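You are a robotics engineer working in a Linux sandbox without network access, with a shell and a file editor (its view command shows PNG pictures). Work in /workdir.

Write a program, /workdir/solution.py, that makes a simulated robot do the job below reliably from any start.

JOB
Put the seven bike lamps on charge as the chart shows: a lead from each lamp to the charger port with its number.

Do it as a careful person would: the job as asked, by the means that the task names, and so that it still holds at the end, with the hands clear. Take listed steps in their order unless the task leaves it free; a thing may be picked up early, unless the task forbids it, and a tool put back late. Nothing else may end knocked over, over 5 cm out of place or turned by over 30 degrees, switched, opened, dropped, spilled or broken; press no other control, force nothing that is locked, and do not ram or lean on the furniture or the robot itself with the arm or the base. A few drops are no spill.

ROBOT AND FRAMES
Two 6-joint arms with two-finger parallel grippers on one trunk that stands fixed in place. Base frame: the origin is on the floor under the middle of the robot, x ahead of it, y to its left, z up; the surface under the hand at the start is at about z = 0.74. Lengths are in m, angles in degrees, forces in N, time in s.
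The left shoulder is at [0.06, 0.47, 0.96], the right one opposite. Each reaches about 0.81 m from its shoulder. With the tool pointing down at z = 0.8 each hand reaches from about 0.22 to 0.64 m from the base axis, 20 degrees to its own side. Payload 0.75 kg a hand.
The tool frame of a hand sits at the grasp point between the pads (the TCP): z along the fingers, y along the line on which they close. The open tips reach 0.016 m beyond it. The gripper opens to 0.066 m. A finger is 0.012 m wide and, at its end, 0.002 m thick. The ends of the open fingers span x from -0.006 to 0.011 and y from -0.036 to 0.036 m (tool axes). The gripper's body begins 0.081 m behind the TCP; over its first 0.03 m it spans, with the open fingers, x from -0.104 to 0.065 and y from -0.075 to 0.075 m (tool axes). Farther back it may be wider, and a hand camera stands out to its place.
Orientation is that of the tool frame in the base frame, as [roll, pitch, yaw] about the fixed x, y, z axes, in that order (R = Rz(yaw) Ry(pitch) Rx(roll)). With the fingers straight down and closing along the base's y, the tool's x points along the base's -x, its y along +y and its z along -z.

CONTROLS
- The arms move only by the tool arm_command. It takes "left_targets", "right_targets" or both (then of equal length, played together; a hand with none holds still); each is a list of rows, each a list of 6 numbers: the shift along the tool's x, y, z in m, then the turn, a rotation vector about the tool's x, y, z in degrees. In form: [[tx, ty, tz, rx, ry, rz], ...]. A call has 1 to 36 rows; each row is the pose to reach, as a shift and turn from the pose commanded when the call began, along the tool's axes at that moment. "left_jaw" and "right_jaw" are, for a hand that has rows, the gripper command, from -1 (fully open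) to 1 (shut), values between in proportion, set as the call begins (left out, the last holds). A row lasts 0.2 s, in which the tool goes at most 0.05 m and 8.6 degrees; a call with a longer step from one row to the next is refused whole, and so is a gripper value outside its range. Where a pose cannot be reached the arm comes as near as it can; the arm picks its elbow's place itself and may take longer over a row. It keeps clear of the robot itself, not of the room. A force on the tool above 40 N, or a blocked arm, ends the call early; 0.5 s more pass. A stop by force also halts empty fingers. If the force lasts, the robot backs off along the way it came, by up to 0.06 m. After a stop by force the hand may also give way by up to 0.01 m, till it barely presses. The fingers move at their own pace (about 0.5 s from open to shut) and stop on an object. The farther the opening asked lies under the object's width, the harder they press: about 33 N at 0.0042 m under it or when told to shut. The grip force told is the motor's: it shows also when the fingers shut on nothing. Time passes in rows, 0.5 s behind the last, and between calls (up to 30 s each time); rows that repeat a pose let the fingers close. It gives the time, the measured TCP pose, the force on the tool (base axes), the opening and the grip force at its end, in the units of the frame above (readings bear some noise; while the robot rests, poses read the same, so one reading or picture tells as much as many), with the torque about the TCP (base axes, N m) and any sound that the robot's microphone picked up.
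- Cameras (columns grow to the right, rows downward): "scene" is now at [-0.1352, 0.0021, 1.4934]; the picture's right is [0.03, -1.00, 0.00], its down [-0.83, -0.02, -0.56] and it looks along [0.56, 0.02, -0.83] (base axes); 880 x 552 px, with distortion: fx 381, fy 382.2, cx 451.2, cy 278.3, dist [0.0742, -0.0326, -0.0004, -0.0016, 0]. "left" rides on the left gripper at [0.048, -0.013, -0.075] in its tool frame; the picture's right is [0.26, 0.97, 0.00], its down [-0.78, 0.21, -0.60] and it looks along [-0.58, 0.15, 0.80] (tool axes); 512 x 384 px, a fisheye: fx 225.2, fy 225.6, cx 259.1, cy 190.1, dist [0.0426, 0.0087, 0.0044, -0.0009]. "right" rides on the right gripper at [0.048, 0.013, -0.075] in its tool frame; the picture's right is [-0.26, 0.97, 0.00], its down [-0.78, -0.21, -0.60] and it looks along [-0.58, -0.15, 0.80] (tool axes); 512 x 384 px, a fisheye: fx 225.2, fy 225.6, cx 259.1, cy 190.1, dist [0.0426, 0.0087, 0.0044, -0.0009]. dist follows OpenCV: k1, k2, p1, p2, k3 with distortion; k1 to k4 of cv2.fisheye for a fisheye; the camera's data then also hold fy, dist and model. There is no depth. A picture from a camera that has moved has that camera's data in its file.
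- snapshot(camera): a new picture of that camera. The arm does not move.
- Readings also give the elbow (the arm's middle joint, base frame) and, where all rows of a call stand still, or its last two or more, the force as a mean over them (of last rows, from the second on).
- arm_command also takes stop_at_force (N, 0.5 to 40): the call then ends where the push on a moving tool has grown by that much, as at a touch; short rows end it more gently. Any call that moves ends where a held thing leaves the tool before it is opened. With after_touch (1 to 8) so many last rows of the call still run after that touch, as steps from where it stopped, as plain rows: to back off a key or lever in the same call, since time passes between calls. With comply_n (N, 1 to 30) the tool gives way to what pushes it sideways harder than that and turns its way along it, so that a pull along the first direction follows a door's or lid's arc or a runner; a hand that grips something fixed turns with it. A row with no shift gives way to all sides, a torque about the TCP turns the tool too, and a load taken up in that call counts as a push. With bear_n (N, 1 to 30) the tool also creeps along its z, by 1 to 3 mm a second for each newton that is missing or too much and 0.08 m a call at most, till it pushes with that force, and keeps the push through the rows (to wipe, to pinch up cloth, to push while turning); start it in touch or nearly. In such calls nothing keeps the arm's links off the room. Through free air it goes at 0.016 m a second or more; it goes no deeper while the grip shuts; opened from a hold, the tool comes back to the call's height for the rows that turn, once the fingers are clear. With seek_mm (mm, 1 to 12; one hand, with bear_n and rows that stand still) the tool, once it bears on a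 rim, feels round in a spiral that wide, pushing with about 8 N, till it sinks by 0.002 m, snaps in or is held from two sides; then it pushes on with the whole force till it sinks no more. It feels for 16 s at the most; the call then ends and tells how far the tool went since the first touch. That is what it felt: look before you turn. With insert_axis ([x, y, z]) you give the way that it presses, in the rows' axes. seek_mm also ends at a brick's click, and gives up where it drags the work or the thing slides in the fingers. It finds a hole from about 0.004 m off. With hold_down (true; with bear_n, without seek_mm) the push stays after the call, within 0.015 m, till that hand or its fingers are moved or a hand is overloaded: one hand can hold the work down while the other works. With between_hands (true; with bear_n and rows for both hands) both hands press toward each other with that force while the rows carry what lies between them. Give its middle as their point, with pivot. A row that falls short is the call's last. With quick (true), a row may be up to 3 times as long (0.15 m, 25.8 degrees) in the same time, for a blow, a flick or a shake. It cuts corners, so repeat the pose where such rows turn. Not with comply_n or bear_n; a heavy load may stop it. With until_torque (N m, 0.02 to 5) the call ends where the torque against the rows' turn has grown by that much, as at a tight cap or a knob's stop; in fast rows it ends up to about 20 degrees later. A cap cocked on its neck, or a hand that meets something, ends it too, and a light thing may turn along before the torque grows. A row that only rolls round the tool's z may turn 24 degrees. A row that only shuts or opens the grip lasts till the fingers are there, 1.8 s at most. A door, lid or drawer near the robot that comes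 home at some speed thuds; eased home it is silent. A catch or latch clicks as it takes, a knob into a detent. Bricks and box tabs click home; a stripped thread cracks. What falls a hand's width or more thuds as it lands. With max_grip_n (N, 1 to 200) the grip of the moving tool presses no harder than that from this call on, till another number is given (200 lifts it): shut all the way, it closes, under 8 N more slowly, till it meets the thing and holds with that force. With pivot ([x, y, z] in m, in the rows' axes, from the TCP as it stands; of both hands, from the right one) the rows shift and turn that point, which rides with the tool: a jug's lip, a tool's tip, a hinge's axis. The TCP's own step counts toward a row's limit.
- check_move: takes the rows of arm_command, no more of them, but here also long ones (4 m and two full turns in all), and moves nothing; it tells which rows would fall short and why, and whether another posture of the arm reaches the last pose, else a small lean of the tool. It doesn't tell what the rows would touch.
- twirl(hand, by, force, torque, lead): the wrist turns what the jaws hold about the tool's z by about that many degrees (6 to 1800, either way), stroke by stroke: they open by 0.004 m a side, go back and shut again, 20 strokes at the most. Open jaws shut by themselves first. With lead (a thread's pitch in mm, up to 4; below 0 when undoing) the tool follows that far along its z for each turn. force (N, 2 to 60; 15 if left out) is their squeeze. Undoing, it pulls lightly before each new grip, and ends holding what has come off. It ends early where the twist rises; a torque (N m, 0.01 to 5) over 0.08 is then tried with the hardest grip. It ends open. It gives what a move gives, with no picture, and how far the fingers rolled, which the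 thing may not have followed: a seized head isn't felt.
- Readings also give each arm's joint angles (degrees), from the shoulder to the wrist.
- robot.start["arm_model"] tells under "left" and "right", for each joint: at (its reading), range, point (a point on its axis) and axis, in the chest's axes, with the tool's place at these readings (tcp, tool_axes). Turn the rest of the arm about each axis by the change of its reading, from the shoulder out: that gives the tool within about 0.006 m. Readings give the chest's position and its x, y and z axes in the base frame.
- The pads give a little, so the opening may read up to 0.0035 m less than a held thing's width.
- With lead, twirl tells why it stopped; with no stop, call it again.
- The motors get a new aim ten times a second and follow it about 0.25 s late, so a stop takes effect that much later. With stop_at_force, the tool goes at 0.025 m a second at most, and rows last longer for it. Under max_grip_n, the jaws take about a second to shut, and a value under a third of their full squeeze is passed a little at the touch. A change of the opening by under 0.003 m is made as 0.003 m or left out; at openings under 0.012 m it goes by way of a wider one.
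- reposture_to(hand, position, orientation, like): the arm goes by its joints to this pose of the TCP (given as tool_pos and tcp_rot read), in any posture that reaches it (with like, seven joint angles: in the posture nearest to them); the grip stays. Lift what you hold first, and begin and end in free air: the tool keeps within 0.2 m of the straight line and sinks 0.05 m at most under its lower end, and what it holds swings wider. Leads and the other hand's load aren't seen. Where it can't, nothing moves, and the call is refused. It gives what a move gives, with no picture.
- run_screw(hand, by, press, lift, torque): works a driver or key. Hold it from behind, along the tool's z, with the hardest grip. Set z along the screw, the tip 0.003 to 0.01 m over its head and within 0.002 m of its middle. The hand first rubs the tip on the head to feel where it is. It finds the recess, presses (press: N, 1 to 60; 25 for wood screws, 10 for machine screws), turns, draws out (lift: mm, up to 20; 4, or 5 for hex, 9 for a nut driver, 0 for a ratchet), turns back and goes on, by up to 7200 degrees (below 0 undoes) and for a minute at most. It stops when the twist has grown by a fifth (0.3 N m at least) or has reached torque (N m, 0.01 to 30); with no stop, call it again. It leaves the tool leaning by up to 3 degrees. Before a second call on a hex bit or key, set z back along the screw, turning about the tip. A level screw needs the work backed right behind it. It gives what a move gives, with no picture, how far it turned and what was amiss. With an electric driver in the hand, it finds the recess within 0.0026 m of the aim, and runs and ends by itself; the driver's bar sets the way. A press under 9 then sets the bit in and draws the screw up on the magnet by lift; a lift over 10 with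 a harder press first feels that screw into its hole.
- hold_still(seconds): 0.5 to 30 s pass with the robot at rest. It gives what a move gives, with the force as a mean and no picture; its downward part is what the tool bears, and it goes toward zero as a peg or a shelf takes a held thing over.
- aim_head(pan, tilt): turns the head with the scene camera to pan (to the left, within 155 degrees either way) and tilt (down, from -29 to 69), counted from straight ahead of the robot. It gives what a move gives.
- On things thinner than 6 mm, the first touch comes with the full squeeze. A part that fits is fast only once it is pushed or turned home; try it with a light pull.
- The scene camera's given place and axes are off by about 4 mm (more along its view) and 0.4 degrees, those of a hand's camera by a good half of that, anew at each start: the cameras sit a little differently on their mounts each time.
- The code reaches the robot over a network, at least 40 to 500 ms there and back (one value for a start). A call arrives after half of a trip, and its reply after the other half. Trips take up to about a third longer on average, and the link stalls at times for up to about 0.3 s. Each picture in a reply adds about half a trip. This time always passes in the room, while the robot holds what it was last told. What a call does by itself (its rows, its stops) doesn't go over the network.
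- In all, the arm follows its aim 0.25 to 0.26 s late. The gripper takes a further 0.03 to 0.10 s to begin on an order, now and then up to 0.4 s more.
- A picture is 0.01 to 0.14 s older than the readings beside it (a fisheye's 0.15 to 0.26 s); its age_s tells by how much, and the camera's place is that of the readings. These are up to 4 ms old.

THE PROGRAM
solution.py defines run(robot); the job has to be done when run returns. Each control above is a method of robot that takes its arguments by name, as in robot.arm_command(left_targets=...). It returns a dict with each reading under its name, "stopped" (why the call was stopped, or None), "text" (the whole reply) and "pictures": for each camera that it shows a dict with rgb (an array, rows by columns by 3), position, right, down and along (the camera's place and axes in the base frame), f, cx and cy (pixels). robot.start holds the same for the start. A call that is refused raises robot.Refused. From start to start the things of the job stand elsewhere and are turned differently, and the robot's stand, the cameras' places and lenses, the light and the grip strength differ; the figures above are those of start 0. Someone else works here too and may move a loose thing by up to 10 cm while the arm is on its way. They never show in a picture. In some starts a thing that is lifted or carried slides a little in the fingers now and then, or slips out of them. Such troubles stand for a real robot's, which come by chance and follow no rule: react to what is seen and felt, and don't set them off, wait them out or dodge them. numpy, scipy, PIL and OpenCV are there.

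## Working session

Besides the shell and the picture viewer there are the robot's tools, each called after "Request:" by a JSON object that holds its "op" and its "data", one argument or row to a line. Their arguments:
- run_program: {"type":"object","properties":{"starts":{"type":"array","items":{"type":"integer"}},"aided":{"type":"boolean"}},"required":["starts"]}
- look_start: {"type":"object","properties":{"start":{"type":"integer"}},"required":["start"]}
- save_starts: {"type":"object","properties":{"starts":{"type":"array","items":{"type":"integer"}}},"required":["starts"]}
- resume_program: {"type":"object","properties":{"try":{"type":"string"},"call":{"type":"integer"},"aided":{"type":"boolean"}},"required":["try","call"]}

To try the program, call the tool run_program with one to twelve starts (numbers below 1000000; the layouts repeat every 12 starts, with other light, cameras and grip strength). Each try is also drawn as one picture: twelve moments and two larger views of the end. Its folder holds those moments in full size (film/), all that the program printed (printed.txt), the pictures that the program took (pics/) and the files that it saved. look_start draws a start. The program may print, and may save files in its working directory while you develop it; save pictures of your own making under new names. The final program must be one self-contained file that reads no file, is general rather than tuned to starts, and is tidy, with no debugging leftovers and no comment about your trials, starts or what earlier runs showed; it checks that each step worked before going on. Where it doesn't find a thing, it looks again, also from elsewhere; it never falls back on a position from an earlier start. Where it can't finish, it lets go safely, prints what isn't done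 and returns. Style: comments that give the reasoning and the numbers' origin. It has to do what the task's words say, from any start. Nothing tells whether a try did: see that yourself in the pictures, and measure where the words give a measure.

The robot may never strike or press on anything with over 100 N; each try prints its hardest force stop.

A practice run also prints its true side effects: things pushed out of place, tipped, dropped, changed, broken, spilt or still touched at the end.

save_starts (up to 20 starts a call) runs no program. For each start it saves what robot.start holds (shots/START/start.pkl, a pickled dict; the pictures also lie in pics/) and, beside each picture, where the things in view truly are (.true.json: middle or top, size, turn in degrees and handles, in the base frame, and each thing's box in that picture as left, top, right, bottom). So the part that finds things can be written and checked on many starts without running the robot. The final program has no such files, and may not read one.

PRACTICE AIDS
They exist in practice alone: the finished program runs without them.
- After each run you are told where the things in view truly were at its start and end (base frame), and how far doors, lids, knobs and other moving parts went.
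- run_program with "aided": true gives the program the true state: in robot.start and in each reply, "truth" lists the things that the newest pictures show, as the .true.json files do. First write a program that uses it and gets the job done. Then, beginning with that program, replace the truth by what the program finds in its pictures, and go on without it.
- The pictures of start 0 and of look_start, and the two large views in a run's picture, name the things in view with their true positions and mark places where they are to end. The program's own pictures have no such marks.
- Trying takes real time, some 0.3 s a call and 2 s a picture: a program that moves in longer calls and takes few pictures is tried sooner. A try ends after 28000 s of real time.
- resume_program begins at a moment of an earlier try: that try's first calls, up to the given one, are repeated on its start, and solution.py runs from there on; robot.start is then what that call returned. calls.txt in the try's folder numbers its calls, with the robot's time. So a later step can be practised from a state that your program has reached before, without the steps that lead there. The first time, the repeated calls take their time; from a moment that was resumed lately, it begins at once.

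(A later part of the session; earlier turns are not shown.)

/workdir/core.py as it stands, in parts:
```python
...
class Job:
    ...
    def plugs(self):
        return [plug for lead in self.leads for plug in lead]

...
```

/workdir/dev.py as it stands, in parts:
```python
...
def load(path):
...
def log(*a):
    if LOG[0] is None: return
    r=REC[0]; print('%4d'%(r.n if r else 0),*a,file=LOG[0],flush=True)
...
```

```bash
cd /workdir
cat exp6.py; cat dev.py | head -80; cat build.sh devlib.py
```

```text
HOIST = 0.45
class Exp(Job):
    def easy_way(self, hand, points, R0, R1):
        """Poses through `points`, from attitude R0 to R1, the tool leaning and turning on the way as the arm's reach asks."""
        points = [p for p, _ in between([(p, R0) for p in points], 0.06, 360)]
        swing = to_rotvec(R0.T @ R1)
        changes = np.array(list(itertools.product(range(-45, 46, 15), range(0, 61, 12))))
        jumps = (((changes[:, None] - changes[None]) / [15, 12]) ** 2).sum(2)
        plain = np.abs(changes).sum(1).argmin()
        cost, ways = np.where(np.arange(len(changes)) == plain, 0, np.inf), [[] for _ in changes]
        for k, p in enumerate(points):
            R = R0 @ from_rotvec(swing * (k + 1) / len(points))
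            poses = [(p, turn('z', yaw) @ R @ turn('y', -lean)) for yaw, lean in changes]
            before = (cost + 0.3 * jumps).argmin(1)
            cost = (cost + 0.3 * jumps).min(1) + [hand.strain(*pose) for pose in poses] + np.abs(changes).sum(1) / 200
            ways = [ways[i] + [pose] for i, pose in zip(before, poses)]
        return cost[plain], ways[plain]

    def relocate(s, hand, plug, place, landing, swing):
        kind = plug.kind
        s.find(plug)
        options = []
        for lean in (10, 18, 26, 34):
            grip = Grip(5 * MM, kind.width + 9 * MM, lean, False)
            p, R = grip_pose(on_table(plug.place), plug.place[2], grip)
            if not s.blocked(p, R, grip.opening):
                options.append((hand.strain(p, R) + hand.strain(*grip_pose(on_table(place), place[2], grip)) + ((lean - 22) / 12) ** 2, grip))
        cost, grip = min(options, key=lambda o: o[0], default=(np.inf, None))
        if np.isinf(cost): log('NOREACH'); return
        camera = s.hover(hand, plug, grip)
        if camera is None: return
        grip = s.clearest(camera, plug, [grip._replace(toe=toe * MM, opening=kind.width + more * MM) for toe in (5, 11, -1, 16, -14) for more in (14, 9, 5)])[0]
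        if s.take(hand, plug, grip) is None: return
        (p, R), (to, R_to) = hand.pose(), grip_pose(on_table(place), place[2], grip)
        back, face = -heading_vector(plug.place[2]), s.station.origin[0]
        first = p + 0.012 * UP + 0.02 * back
        top = np.array([min(p[0] - 0.02, face - 0.09), p[1], TABLE + HOIST])
        over = np.array([landing[0] + 0.02, landing[1], TABLE + HOIST])
        mid = np.array([landing[0] - swing, (landing[1] + to[1]) / 2, TABLE + 0.2])
        pts = [first, top, over, over - 0.07 * UP, mid, to + [-0.3 * swing, 0, 0.07], to + 0.02 * UP]
        cost, poses = s.easy_way(hand, pts, R, R_to)
        log('HOIST', kind.name, 'cost %.1f' % cost, 'swing', swing, 'landing', landing * 1000, 'to', place * [1e3, 1e3, 1])
        if np.isinf(cost):
            s.let_go(hand, grip.opening); return
        at = lambda point: [i for i, (q, _) in enumerate(poses) if np.allclose(q, point)][0] + 1
        cuts = [0, at(top), at(over), at(mid), len(poses)]
        poses[0:0] = []
        for n, (a, b) in enumerate(zip(cuts, cuts[1:])):
            if b > a: hand.move(*(([(first, R)] if n == 0 else []) + poses[a:b]), step=0.03)
            if n < 3:
                s.robot.snapshot(camera='scene')
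                log('  stage', n, 'gap %.1f' % (hand.gap() * 1000), 't', hand.reply['time'])
        hand.move((to + MM * UP, R_to), step=0.006, free=False)
        s.let_go(hand, kind.width + 8 * MM)
        plug.place, plug.partner.place = place, np.r_[landing, place[2]]
        plug.dragged = plug.partner.dragged = True
        hand.park()
        s.robot.snapshot(camera='scene')
        s.find(plug.partner)
        log('LANDED', 'P', (plug.place - place) * [1e3, 1e3, 1], 'Q', (plug.partner.place - np.r_[landing, 0]) * [1e3, 1e3, 1])

    def work(s):
        s.find_station(); s.survey()
        left, right = s.hands
        whites, blacks = (sorted((l for l in s.leads if l[0].kind.white == w), key=lambda l: -l[0].place[1]) for w in (True, False))
        face = s.station.origin[0]; swings = [0.0, 0.07, 0.13]
        ops = [(left, whites[0][0], np.array([face - 0.115, 0.51, 0]), np.array([face - 0.115, 0.465]))]
        for hand, lead, end in ((right, blacks[3], 1), (right, whites[1], 1), (left, blacks[0], 0)):
            y = np.mean([p.place[1] for p in lead]); side = 1 - 2 * end
            ops.append((hand, lead[end], np.array([face - 0.115, y + side * 0.022, 0]), np.array([face - 0.115, y - side * 0.022])))
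        for k, op in enumerate(ops):
            log('OP', k)
            if dev.real() > 1300: break
            try: s.relocate(*op, swings[(N + k) % 3])
            except GiveUp as e: log('GIVEUP', e)
Job = Exp
"""Development only: records every call and reply, and can replay an earlier record up to a call."""
import pickle, time
class Stop(BaseException): pass
def load(path):
    out=[]
    import glob
    for name in sorted(glob.glob(path+'/rec*.pkl')):
        with open(name,'rb') as f:
            while True:
                try: out.append(pickle.load(f))
                except Exception: break
    return out
class Refused(Exception): pass
class Recorder:
    def __init__(s,robot,replay=None,upto=10**9,save=True):
        s.robot=robot; s.old=load(replay) if replay else None; s.upto=upto if replay else 0; s.n=0; s.k=0
        s.Refused=robot.Refused if robot else Refused
        s.start=s.old[0][2] if replay else robot.start
        s.f=open('rec.pkl','wb') if save else None; s.put(('start',{},s.start,0))
    def put(s,e):
        if s.f: pickle.dump(e,s.f); s.f.flush()
    def __getattr__(s,name):
        def call(**k):
            if s.n<s.upto:
                s.k+=1
                if s.k>=len(s.old): raise Stop()
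                e=s.old[s.k]
                if e[0]!=name: print('REPLAY MISMATCH',s.k,name,e[0]); raise Stop()
                s.put(e); s.n+=1
                if isinstance(e[2],str): raise s.Refused(e[2])
                return e[2]
            if s.robot is None: raise Stop()
            t=time.time(); s.n+=1
            try: r=getattr(s.robot,name)(**k)
            except s.Refused as x:
                s.put((name,k,str(x),0)); raise
            s.put((name,k,r,time.time()-t)); return r
        return call

import numpy as np
np.set_printoptions(precision=1,suppress=True,linewidth=220)
REC=[None]; LOG=[None]
def log(*a):
    if LOG[0] is None: return
    r=REC[0]; print('%4d'%(r.n if r else 0),*a,file=LOG[0],flush=True)
def begin(robot,**k):
    LOG[0]=open('log.txt','w'); REC[0]=Recorder(robot,**k); return REC[0]
T0=time.time()
def real(): return int(time.time()-T0)
def start_number():
    import os
    try: return int(os.getcwd().split('start')[-1])
    except ValueError: return 0
cd /workdir; cat src/[0-9]*.py | sed -e '/^#DEVLIB/{r devlib.py' -e 'd}' > core.py; cp core.py solution.py
import os, pickle, time, sys
np.set_printoptions(precision=1, suppress=True, linewidth=220)
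class dev:
    class Stop(BaseException): pass
    T0, rec, file = time.time(), None, None
    real = staticmethod(lambda: int(time.time() - dev.T0))
    @staticmethod
    def start_number():
        try: return int(os.getcwd().split('start')[-1])
        except ValueError: return 0
    @staticmethod
    def begin(robot):
        try: dev.file = open('log.txt', 'w')
        except OSError: return robot
        dev.rec = dev.Recorder(robot); return dev.rec
    class Recorder:
        def __init__(s, robot):
            s.robot, s.n, s.start, s.Refused = robot, 0, robot.start, robot.Refused; s.put(('start', {}, s.start, 0))
        def put(s, e):
            with open('rec%03d.pkl' % (s.n // 80), 'ab') as f: pickle.dump(e, f)
        def __getattr__(s, name):
            def call(**k):
                t = time.time(); s.n += 1
                try: r = getattr(s.robot, name)(**k)
                except s.Refused as x: s.put((name, k, str(x), 0)); raise
                s.put((name, k, r, time.time() - t)); return r
            return call
def log(*a):
    if dev.file: print('%4d' % dev.rec.n, *a, file=dev.file, flush=True)
```

```bash
cd /workdir && python - <<'E'
import dev as D,cv2,numpy as np,re
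ims=[]
for s in (90,91,92):
    L=D.load('runs/021_start%d'%s)
    idx=[int(l[:4]) for l in open('runs/021_start%d/log.txt'%s) if 'stage 1' in l][:4]
    for i in idx:
        rgb=L[i][2]['pictures']['scene']['rgb']
        im=np.ascontiguousarray(cv2.resize(rgb[60:440,150:750],None,fx=0.7,fy=0.7,interpolation=cv2.INTER_AREA)); cv2.putText(im,'%d %d'%(s,i),(3,12),0,0.45,(255,0,0),1); ims.append(im)
while len(ims)%4: ims.append(ims[0]*0)
cv2.imwrite('/tmp/a.png',np.vstack([np.hstack(ims[k:k+4]) for k in range(0,len(ims),4)])[...,::-1])
E
grep -h LANDED runs/021_*/log.txt | head -50
```

```text
  49 LANDED P [-1.7 -3.6 -9.1] Q [-26.7   5.9  -0.3]
  71 LANDED P [-1.3 -0.2  9.7] Q [ -6.8 271.  -82.4]
  94 LANDED P [ 0.  -3.  10.4] Q [-53.5 -22.2  -9. ]
 118 LANDED P [-1.5  0.1 -3.7] Q [-58.1  -8.1   1.1]
  51 LANDED P [-0.5 -2.6 -1. ] Q [-46.6  45.5  31.1]
  75 LANDED P [ 1.8 -1.4 12.3] Q [-57.  -17.7  -5.3]
 123 LANDED P [  6.1  -6.9 -20.1] Q [30.6  0.9 20.3]
 147 LANDED P [-2.2 -1.8 -8.2] Q [-52.6  25.4  13.4]
  76 LANDED P [-1.3  4.6  1.5] Q [-58.2 -28.2 -28.4]
  99 LANDED P [ 2.  -1.3 21. ] Q [-37.3 -40.4 -11.8]
 123 LANDED P [ -1.7  -0.4 -20.5] Q [-57.5  14.5 -11.1]
  51 LANDED P [ -2.   -3.3 -21. ] Q [-56.8 -21.6 -27.7]
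  73 LANDED P [ -9.7 279.5  18.6] Q [  0.6 -45.1   8.2]
  96 LANDED P [-0.8 -1.3 11.8] Q [-43.9 -39.7 -17.9]
 120 LANDED P [-1.8  0.9 -8.7] Q [-68.8   1.1   2.4]
  49 LANDED P [ 3.2 -5.9 -1. ] Q [-46.9  49.   38.3]
  73 LANDED P [1.  1.1 6.6] Q [-55.5 -17.5 -11.2]
  94 LANDED P [-2.8  0.1  6.8] Q [-46.2 -28.2 -28.5]
  49 LANDED P [ -1.6  -2.8 -10.3] Q [-44.3  15.5   6. ]
  71 LANDED P [-0.3  0.7  9. ] Q [-48.1 -32.9 -18.2]
  92 LANDED P [ 0.2 -2.6  2. ] Q [-39.7 -23.5  -9.2]
 116 LANDED P [ -2.8   1.2 -11.2] Q [-47.3  24.4  10.3]
  61 LANDED P [-0.6 -4.1 -1. ] Q [-56.8  74.3  50.4]
  85 LANDED P [-0.1 -0.4  9.9] Q [-54.5 -23.9  -8. ]
 108 LANDED P [ 6.1 -3.7  7.1] Q [-12.7 -36.9 -17.3]
 132 LANDED P [-1.6 -1.7 -4. ] Q [-54.7  42.3  29.3]
  54 LANDED P [ 2.2 -0.  21. ] Q [-52.2 -19.7  -6.3]
  75 LANDED P [0. 0. 0.] Q [-25.1 -41.1  13.5]
  99 LANDED P [-1.6 -1.3 -5.6] Q [-62.   23.5  22.9]
  49 LANDED P [  2.   -2.6 -10.3] Q [-38.2  38.5  27.5]
  82 LANDED P [ 1.5 -0.5  3.2] Q [-59.5 -36.8 -32.3]
 104 LANDED P [ 0.1  1.2 -8.3] Q [-43.6  -4.2  -1.7]
  59 LANDED P [ -2.9  -3.3 -10.2] Q [-46.  -15.2 -20.4]
  81 LANDED P [-0.  -2.6 13.5] Q [-45.5 -32.9  -1.7]
 102 LANDED P [ 0.2 -2.1  7.6] Q [-27.5 -16.3  -1.3]
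 124 LANDED P [-2.2 -0.1 -7.1] Q [-47.9  20.6  12.7]
  51 LANDED P [ 2.4 -2.4 -9.7] Q [-55.4 -17.4 -17.4]
  75 LANDED P [-5.1  7.1  8.4] Q [ -86.9  -74.2 -131.7]
  96 LANDED P [-2.2 -3.6  3.4] Q [-41.1 -35.8 -21.6]
 120 LANDED P [ 1.8 -1.6 -1.1] Q [-50.9   9.5  18.2]
  49 LANDED P [ 7.5 -7.1 -2.1] Q [-20.8  46.6  33.6]
  73 LANDED P [-1.4  2.2  7.1] Q [-57.8 -25.9 -22.5]
  94 LANDED P [ 4.3 -3.6 11. ] Q [-26.4 -32.5  -9. ]
 118 LANDED P [ -2.9  -3.4 -14. ] Q [-57.3  20.8   8.5]
```

View /tmp/a.png

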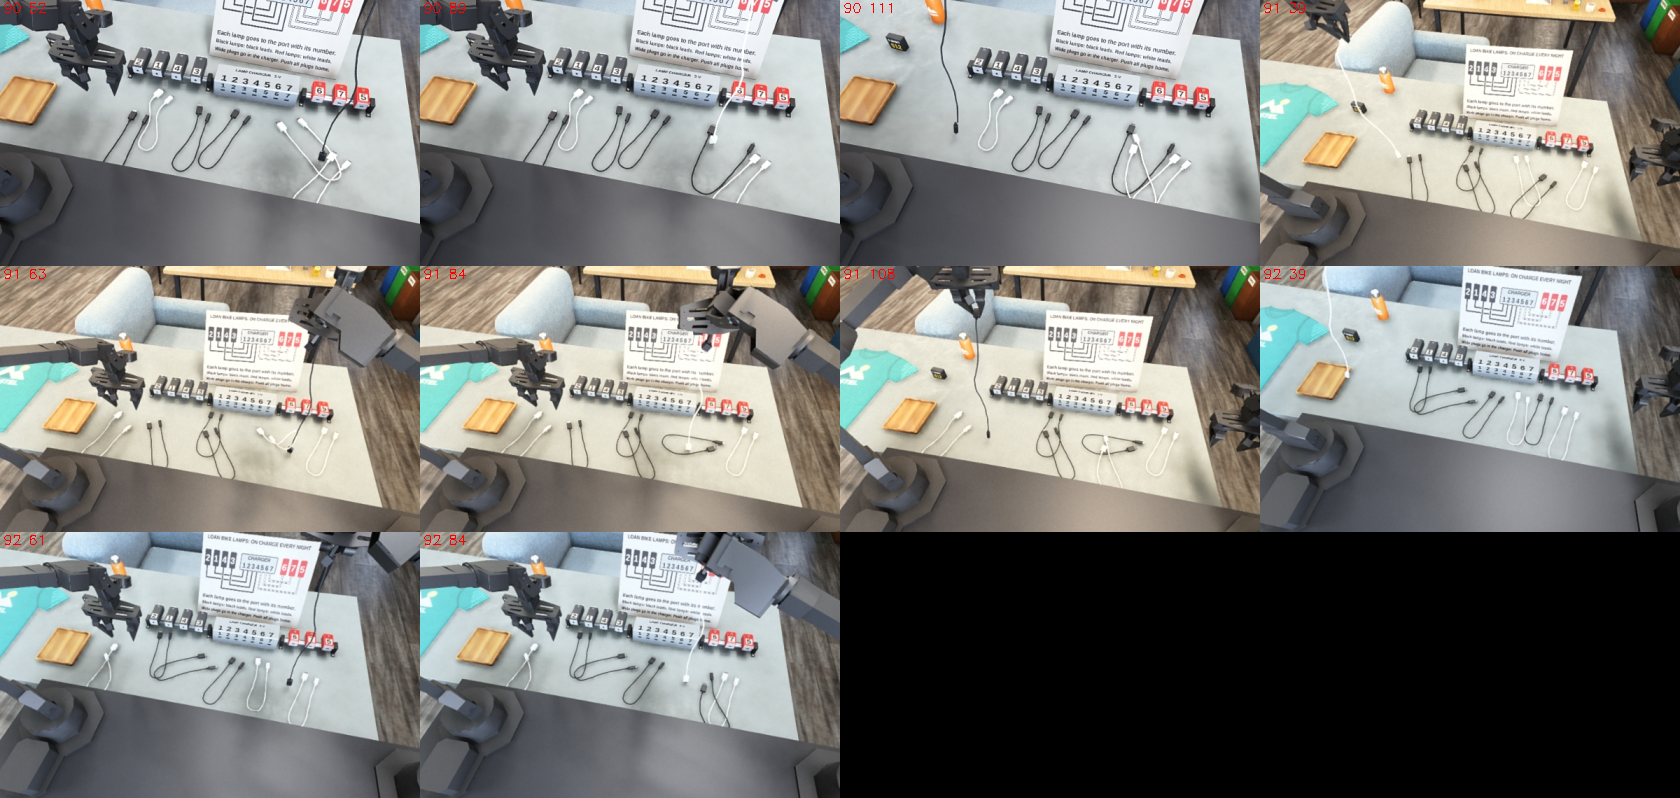

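```bash
cd /workdir && ls runs/022_start105 | head -20; python summ.py 019 | cut -c1-620
```

```text
calls.txt
film
film.png
log.txt
pics
printed.txt
rec000.pkl
rec001.pkl
rec002.pkl
rec003.pkl
rec004.pkl
rec005.pkl
rec006.pkl
rec007.pkl
rec008.pkl
rec009.pkl
rec010.pkl
solution.py
start78 vvvvvvvvvv  ; room v shWw g16.8 lay v shS g11.9 lay  ; 99 R8: v g10.5 odddd!  ; 142 Bw0: v g16.8 oddd!  ; 182 R10: v g10.5 odddd!  ; 225 Bw2: v g16.8 odd!  ; 262 Bw1: v g16.8 od!  ; 298 R7: v g10.5 oddd!  ; 341 Bw3: v shBw g16.8 lay | v shBw g16.8 lay | v g18.9 lay | v g18.5 lay | v g18.9 lay | v g18.5 lay | v g16.8 o k o k lay | v g18.9 lay PUT OFF a black wide plug would not go in  ; 581 R9: v shR g10.1 lay | v g10.5 oddd!  ; 649 Ww6: v g16.8 odd!  ; 689 S12: v g11.9 od K!  ; 742 S11: v g7.7 lay TIP | v g7.7 lay TIP | v g8.0 lay TIP | v g8.0 lay TIP | PUT OFF a small flat plug would not go in  ; 838 Ww5
start79 vvvvvv  ; room v shWw g16.6 lay v shS g11.8 lay  ; room v shBw g16.6 lay  ; 104 R8: vv g10.4 K!  ; 141 Bw0: v g16.6 od!  ; 175 R10: v g10.4 K!  ; 213 Bw2: v g17.0 o K!  ; 267 Bw1: v g17.0 odd!  ; 307 R7: v g10.4 k dddd!  ; 368 Bw3: v shBw g17.0 lay | v g17.0 odd!  ; 431 R9: v shR g10.4 lay | v g10.4 K!  ; 501 S11: v shS g11.8 lay | v shS g11.8 lay | v g11.8 od!  ; 601 Ww5: v shWw PUT OFF a white wide plug lies out of reach  ; 603 Ww6: v g16.6 od!  ; 640 S12: v g11.8 od!  ; 676 S13: v shS g11.8 lay | v g11.8 od!  ; 742 Ww4: vvvv shWw g1.9 lay | v g16.6 odd! CHECK DOUBTFUL black wide 0  ; 842 Ww5: v g17.0 l
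start80 vvvvvv  ; room v shWw g17.0 lay v shS g11.8 lay  ; room v shR g10.2 lay  ; 111 R8: v g10.6 odddd!  ; 159 Bw0: v shBw g1.0 | vvvv shBw g1.3 | vvvv shBw g1.3 | vvvv shBw g1.3 | vvvvvvvvvvvvvvvvvvvvvv PUT OFF a black wide plug was not found again  ; 311 Bw1: vvvv shBw g16.6 lay | v g17.9 lay | vvvv g18.9 lay | v g9.0 lay TIP | v g9.0 lay TIP | v g9.0 lay TIP | v shBw PUT OFF a black wide plug lies out of reach  ; 462 R7: v g10.6 od!  ; 501 R10: v g10.6 od!  ; 539 Bw2: v g16.6 od!  ; 576 Bw3: v shBw g16.6 lay | v g17.0 od!  ; 643 R9: v shR g10.6 lay | v g10.2 oddddd!  ; 727 S11: v g11.8 oddd!  ; 772 Ww5: v g1
start81 vvvvvv  ; room v shWw g17.0 lay vv shS g12.0 lay  ; 76 R8: v g10.5 K!  ; 120 Bw0: v g16.8 od!  ; 153 R10: v g10.5 K!  ; 184 Bw2: v g16.8 od!  ; 215 Bw3: v shBw g17.0 lay | v g16.8 od!  ; 271 R9: v shR g10.5 lay | v g10.5 K!  ; 336 Bw1: v g16.8 od!  ; 368 R7: v g10.5 K!  ; 404 S11: v g11.8 odd K!  ; 462 Ww5: v g17.0 od!  ; 494 Ww6: v g16.8 oddd!  ; 529 S12: v g11.8 od!  ; 560 S13: v shS g12.0 lay | v shS g11.8 lay | v g12.0 o K!  ; 664 Ww4: v shWw g2.2 lay | v g17.0 oddd! CHECK DOUBTFUL black wide 0 END 14 sim 747 real 4346
start82 vvvvvvvvvvv  ; room v shWw g16.8 lay v shS g11.7 lay  ; 103 R8: v g10.5 oddddd!  ; 150 Bw0: v g16.8 od!  ; 185 R10: v g10.5 odddd!  ; 228 Bw2: v g16.8 od!  ; 264 Bw1: v g16.8 od!  ; 301 R7: v g10.1 oddddd!  ; 350 Bw3: v shBw g16.8 lay | v g16.8 odd!  ; 413 R9: v shR g10.5 lay | v g10.5 od!  ; 481 S11: v g12.1 od!  ; 518 Ww5: v g16.8 od!  ; 551 Ww6: v g16.8 odd!  ; 589 S12: v g11.7 odd!  ; 629 S13: v shS g12.1 lay | v shS g12.1 lay | v g11.7 odddddd!  ; 740 Ww4: v shWw g3.9 lay | v g16.8 odd! CHECK DOUBTFUL black wide 0 END 14 sim 831 real 4458
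start83 vvvvvv  ; room v shWw g16.8 lay v shS g11.9 lay  ; 98 Bw2: v g16.8 odd!  ; 141 R10: v g10.6 K!  ; 179 R9: v g10.6 K!  ; 218 Bw3: v shBw g0.0 | v g16.9 odd!  ; 282 Bw0: v g16.8 od!  ; 324 R8: v g10.6 K!  ; 364 Bw1: v shBw g16.8 lay | v g16.9 od!  ; 437 R7: v shR g10.4 lay | v g10.6 k odddddd k dddddd odddddd lay | v g10.3 K!  ; 704 S11: v shS g0.0 | v shS g11.8 lay | v g11.8 odd!  ; 798 Ww5: v g16.8 od!  ; 844 Ww6: v g16.8 od!  ; 885 S12: v shS g11.8 lay | v shS g2.4 lay | v g11.8 od!  ; 974 S13: v shS g11.9 lay | v shS g11.9 lay | v g11.8 od!  ; 1083 Ww4: v shWw g3.8 lay | v g16.8 o K! CHECK DOUBTFUL blac
start84 vvvvvv  ; room v shWw g16.7 lay v shS g11.8 lay  ; 75 Bw2: v g16.7 od!  ; 106 R10: v g10.6 odddd!  ; 146 R9: v g10.6 odddd!  ; 185 Bw3: v g16.7 odd!  ; 220 Bw0: vv shBw g16.7 lay | vvvv g16.7 odd!  ; 281 R8: v g10.3 o k o k lay | v shR g10.3 lay | v g10.3 oddd!  ; 450 Bw1: v shBw g16.7 lay | v g10.6 | vv g16.7 od!  ; 521 R7: v shR g10.3 lay | v g10.3 od!  ; 579 S11: v g11.8 odd!  ; 614 Ww5: v g16.7 odd!  ; 647 Ww6: v g16.7 odd!  ; 681 S12: v g11.8 oddddd!  ; 722 S13: v shS g11.8 lay | v g8.0 lay TIP | v g8.0 lay TIP | v g8.0 lay TIP | v g8.0 lay TIP | PUT OFF a small flat plug would not go in  ; 836 Ww4: 
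start85 vvvvvv  ; room v shWw g16.8 lay vv shS g12.0 lay  ; 96 R8: v g10.4 K!  ; 140 Bw0: v g16.8 od!  ; room v shWw g16.8 lay v shS g12.0 lay  ; 226 R10: v g10.4 K!  ; 266 Bw2: v g16.8 odd!  ; 311 Bw1: v g16.8 odd!  ; 357 R7: v g10.4 K!  ; 395 Bw3: v shBw g16.8 lay | v g16.8 od!  ; 466 R9: v shR g10.4 lay | v shR g10.4 lay | v g10.4 K!  ; 583 S11: v g12.0 odddd!  ; 635 Ww5: v g16.8 od!  ; 675 Ww6: v g16.8 odd!  ; 718 S12: v g12.0 od!  ; 761 S13: v shS g12.0 lay | v shS g12.0 lay | v g12.0 od!  ; 872 Ww4: v shWw g4.0 lay | v g0.0 | v g16.8 odddddd rg d! CHECK DOUBTFUL black wide 0 END 14 sim 1018 real 5299
start86 vvvvvv  ; room v shWw g16.8 lay v shS g11.8 lay  ; 95 R8: v g10.4 oddddd!  ; 146 Bw0: v g16.8 odd!  ; 188 R10: v g10.4 oddd!  ; 234 Bw2: v g16.8 od!  ; 273 Bw3: v shBw g16.8 lay | v g16.8 od!  ; 340 R9: v shR g10.4 lay | v g10.4 oddddd!  ; 421 Bw1: v g16.8 od!  ; 461 R7: v shR g10.6 lay | v shR g10.6 lay | v g10.4 odddddd!  ; 566 S11: v g12.0 od!  ; 607 Ww5: v shWw g16.8 lay | v shWw g16.8 lay | v g8.8 lay TIP | v shWw SHORT g17.0 lay | v shWw g17.4 lay | vv g17.0 o k dddddd rg d!  ; 847 S12: v g12.0 odd!  ; 893 Ww6: v g16.8 o k dddddd odddddd k lay | v g16.8 od!  ; 1085 S13: v shS g12.0 lay | v g12.0 odd
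start87 Traceback (most recent call last): END 0 sim 28 real 141
start88 vvvvvv  ; room v shWw g16.8 lay v shS g11.7 lay  ; 75 R8: vvvv g10.5 odd!  ; 120 Bw0: vvvv g16.8 odd!  ; 163 R10: v g10.5 od!  ; 194 Bw2: v g16.8 odd!  ; 228 Bw1: v g16.8 odd!  ; 265 R7: v g10.1 od!  ; 298 Bw3: v shBw g16.8 lay | v g16.8 odd!  ; 357 R9: v shR g10.5 lay | v g10.5 oddddd!  ; 425 S11: v g11.7 od!  ; 458 Ww5: v g16.8 odd!  ; 491 Ww6: v shWw g1.6 lay | v g16.8 od!  ; 539 S12: v g12.1 odddd!  ; 578 S13: v shS g11.7 lay | v shS g14.4 lay | v g14.4 lay | v g14.4 lay | v shS g12.1 lay | v g13.3 lay | v g8.2 lay TIP | v g8.2 lay TIP PUT OFF a small flat plug would not go in  ; 747 Ww4: v shWw g9.0 
start89 vvvvvv  ; room v shWw g16.7 lay vv shS g11.9 lay  ; room vvvv shS g11.9 lay v shWw g16.9 lay  ; 161 Bw2: v g16.9 od!  ; 201 R10: v g10.4 k oddddd!  ; 277 Bw0: v g16.7 odd!  ; 321 R8: v g10.4 K!  ; 367 R9: v g10.4 K!  ; 408 Bw3: vv shBw g16.7 lay | v g16.7 odd!  ; room v shS nohover vv shS PUT OFF a small flat plug lies out of reach  ; 502 Bw1: v shBw g16.7 lay | thud v g16.7 od!  ; 574 R7: v shR g10.4 lay | v g10.4 K!  ; 650 Ww6: v g16.9 odd!  ; 695 S12: v g11.9 od!  ; 737 S11: vvvvvvvvvvvv shS nohover | vv shS PUT OFF a small flat plug lies out of reach  ; 797 Ww5: v shWw g1.8 lay | v shWw PUT OFF a whit
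```

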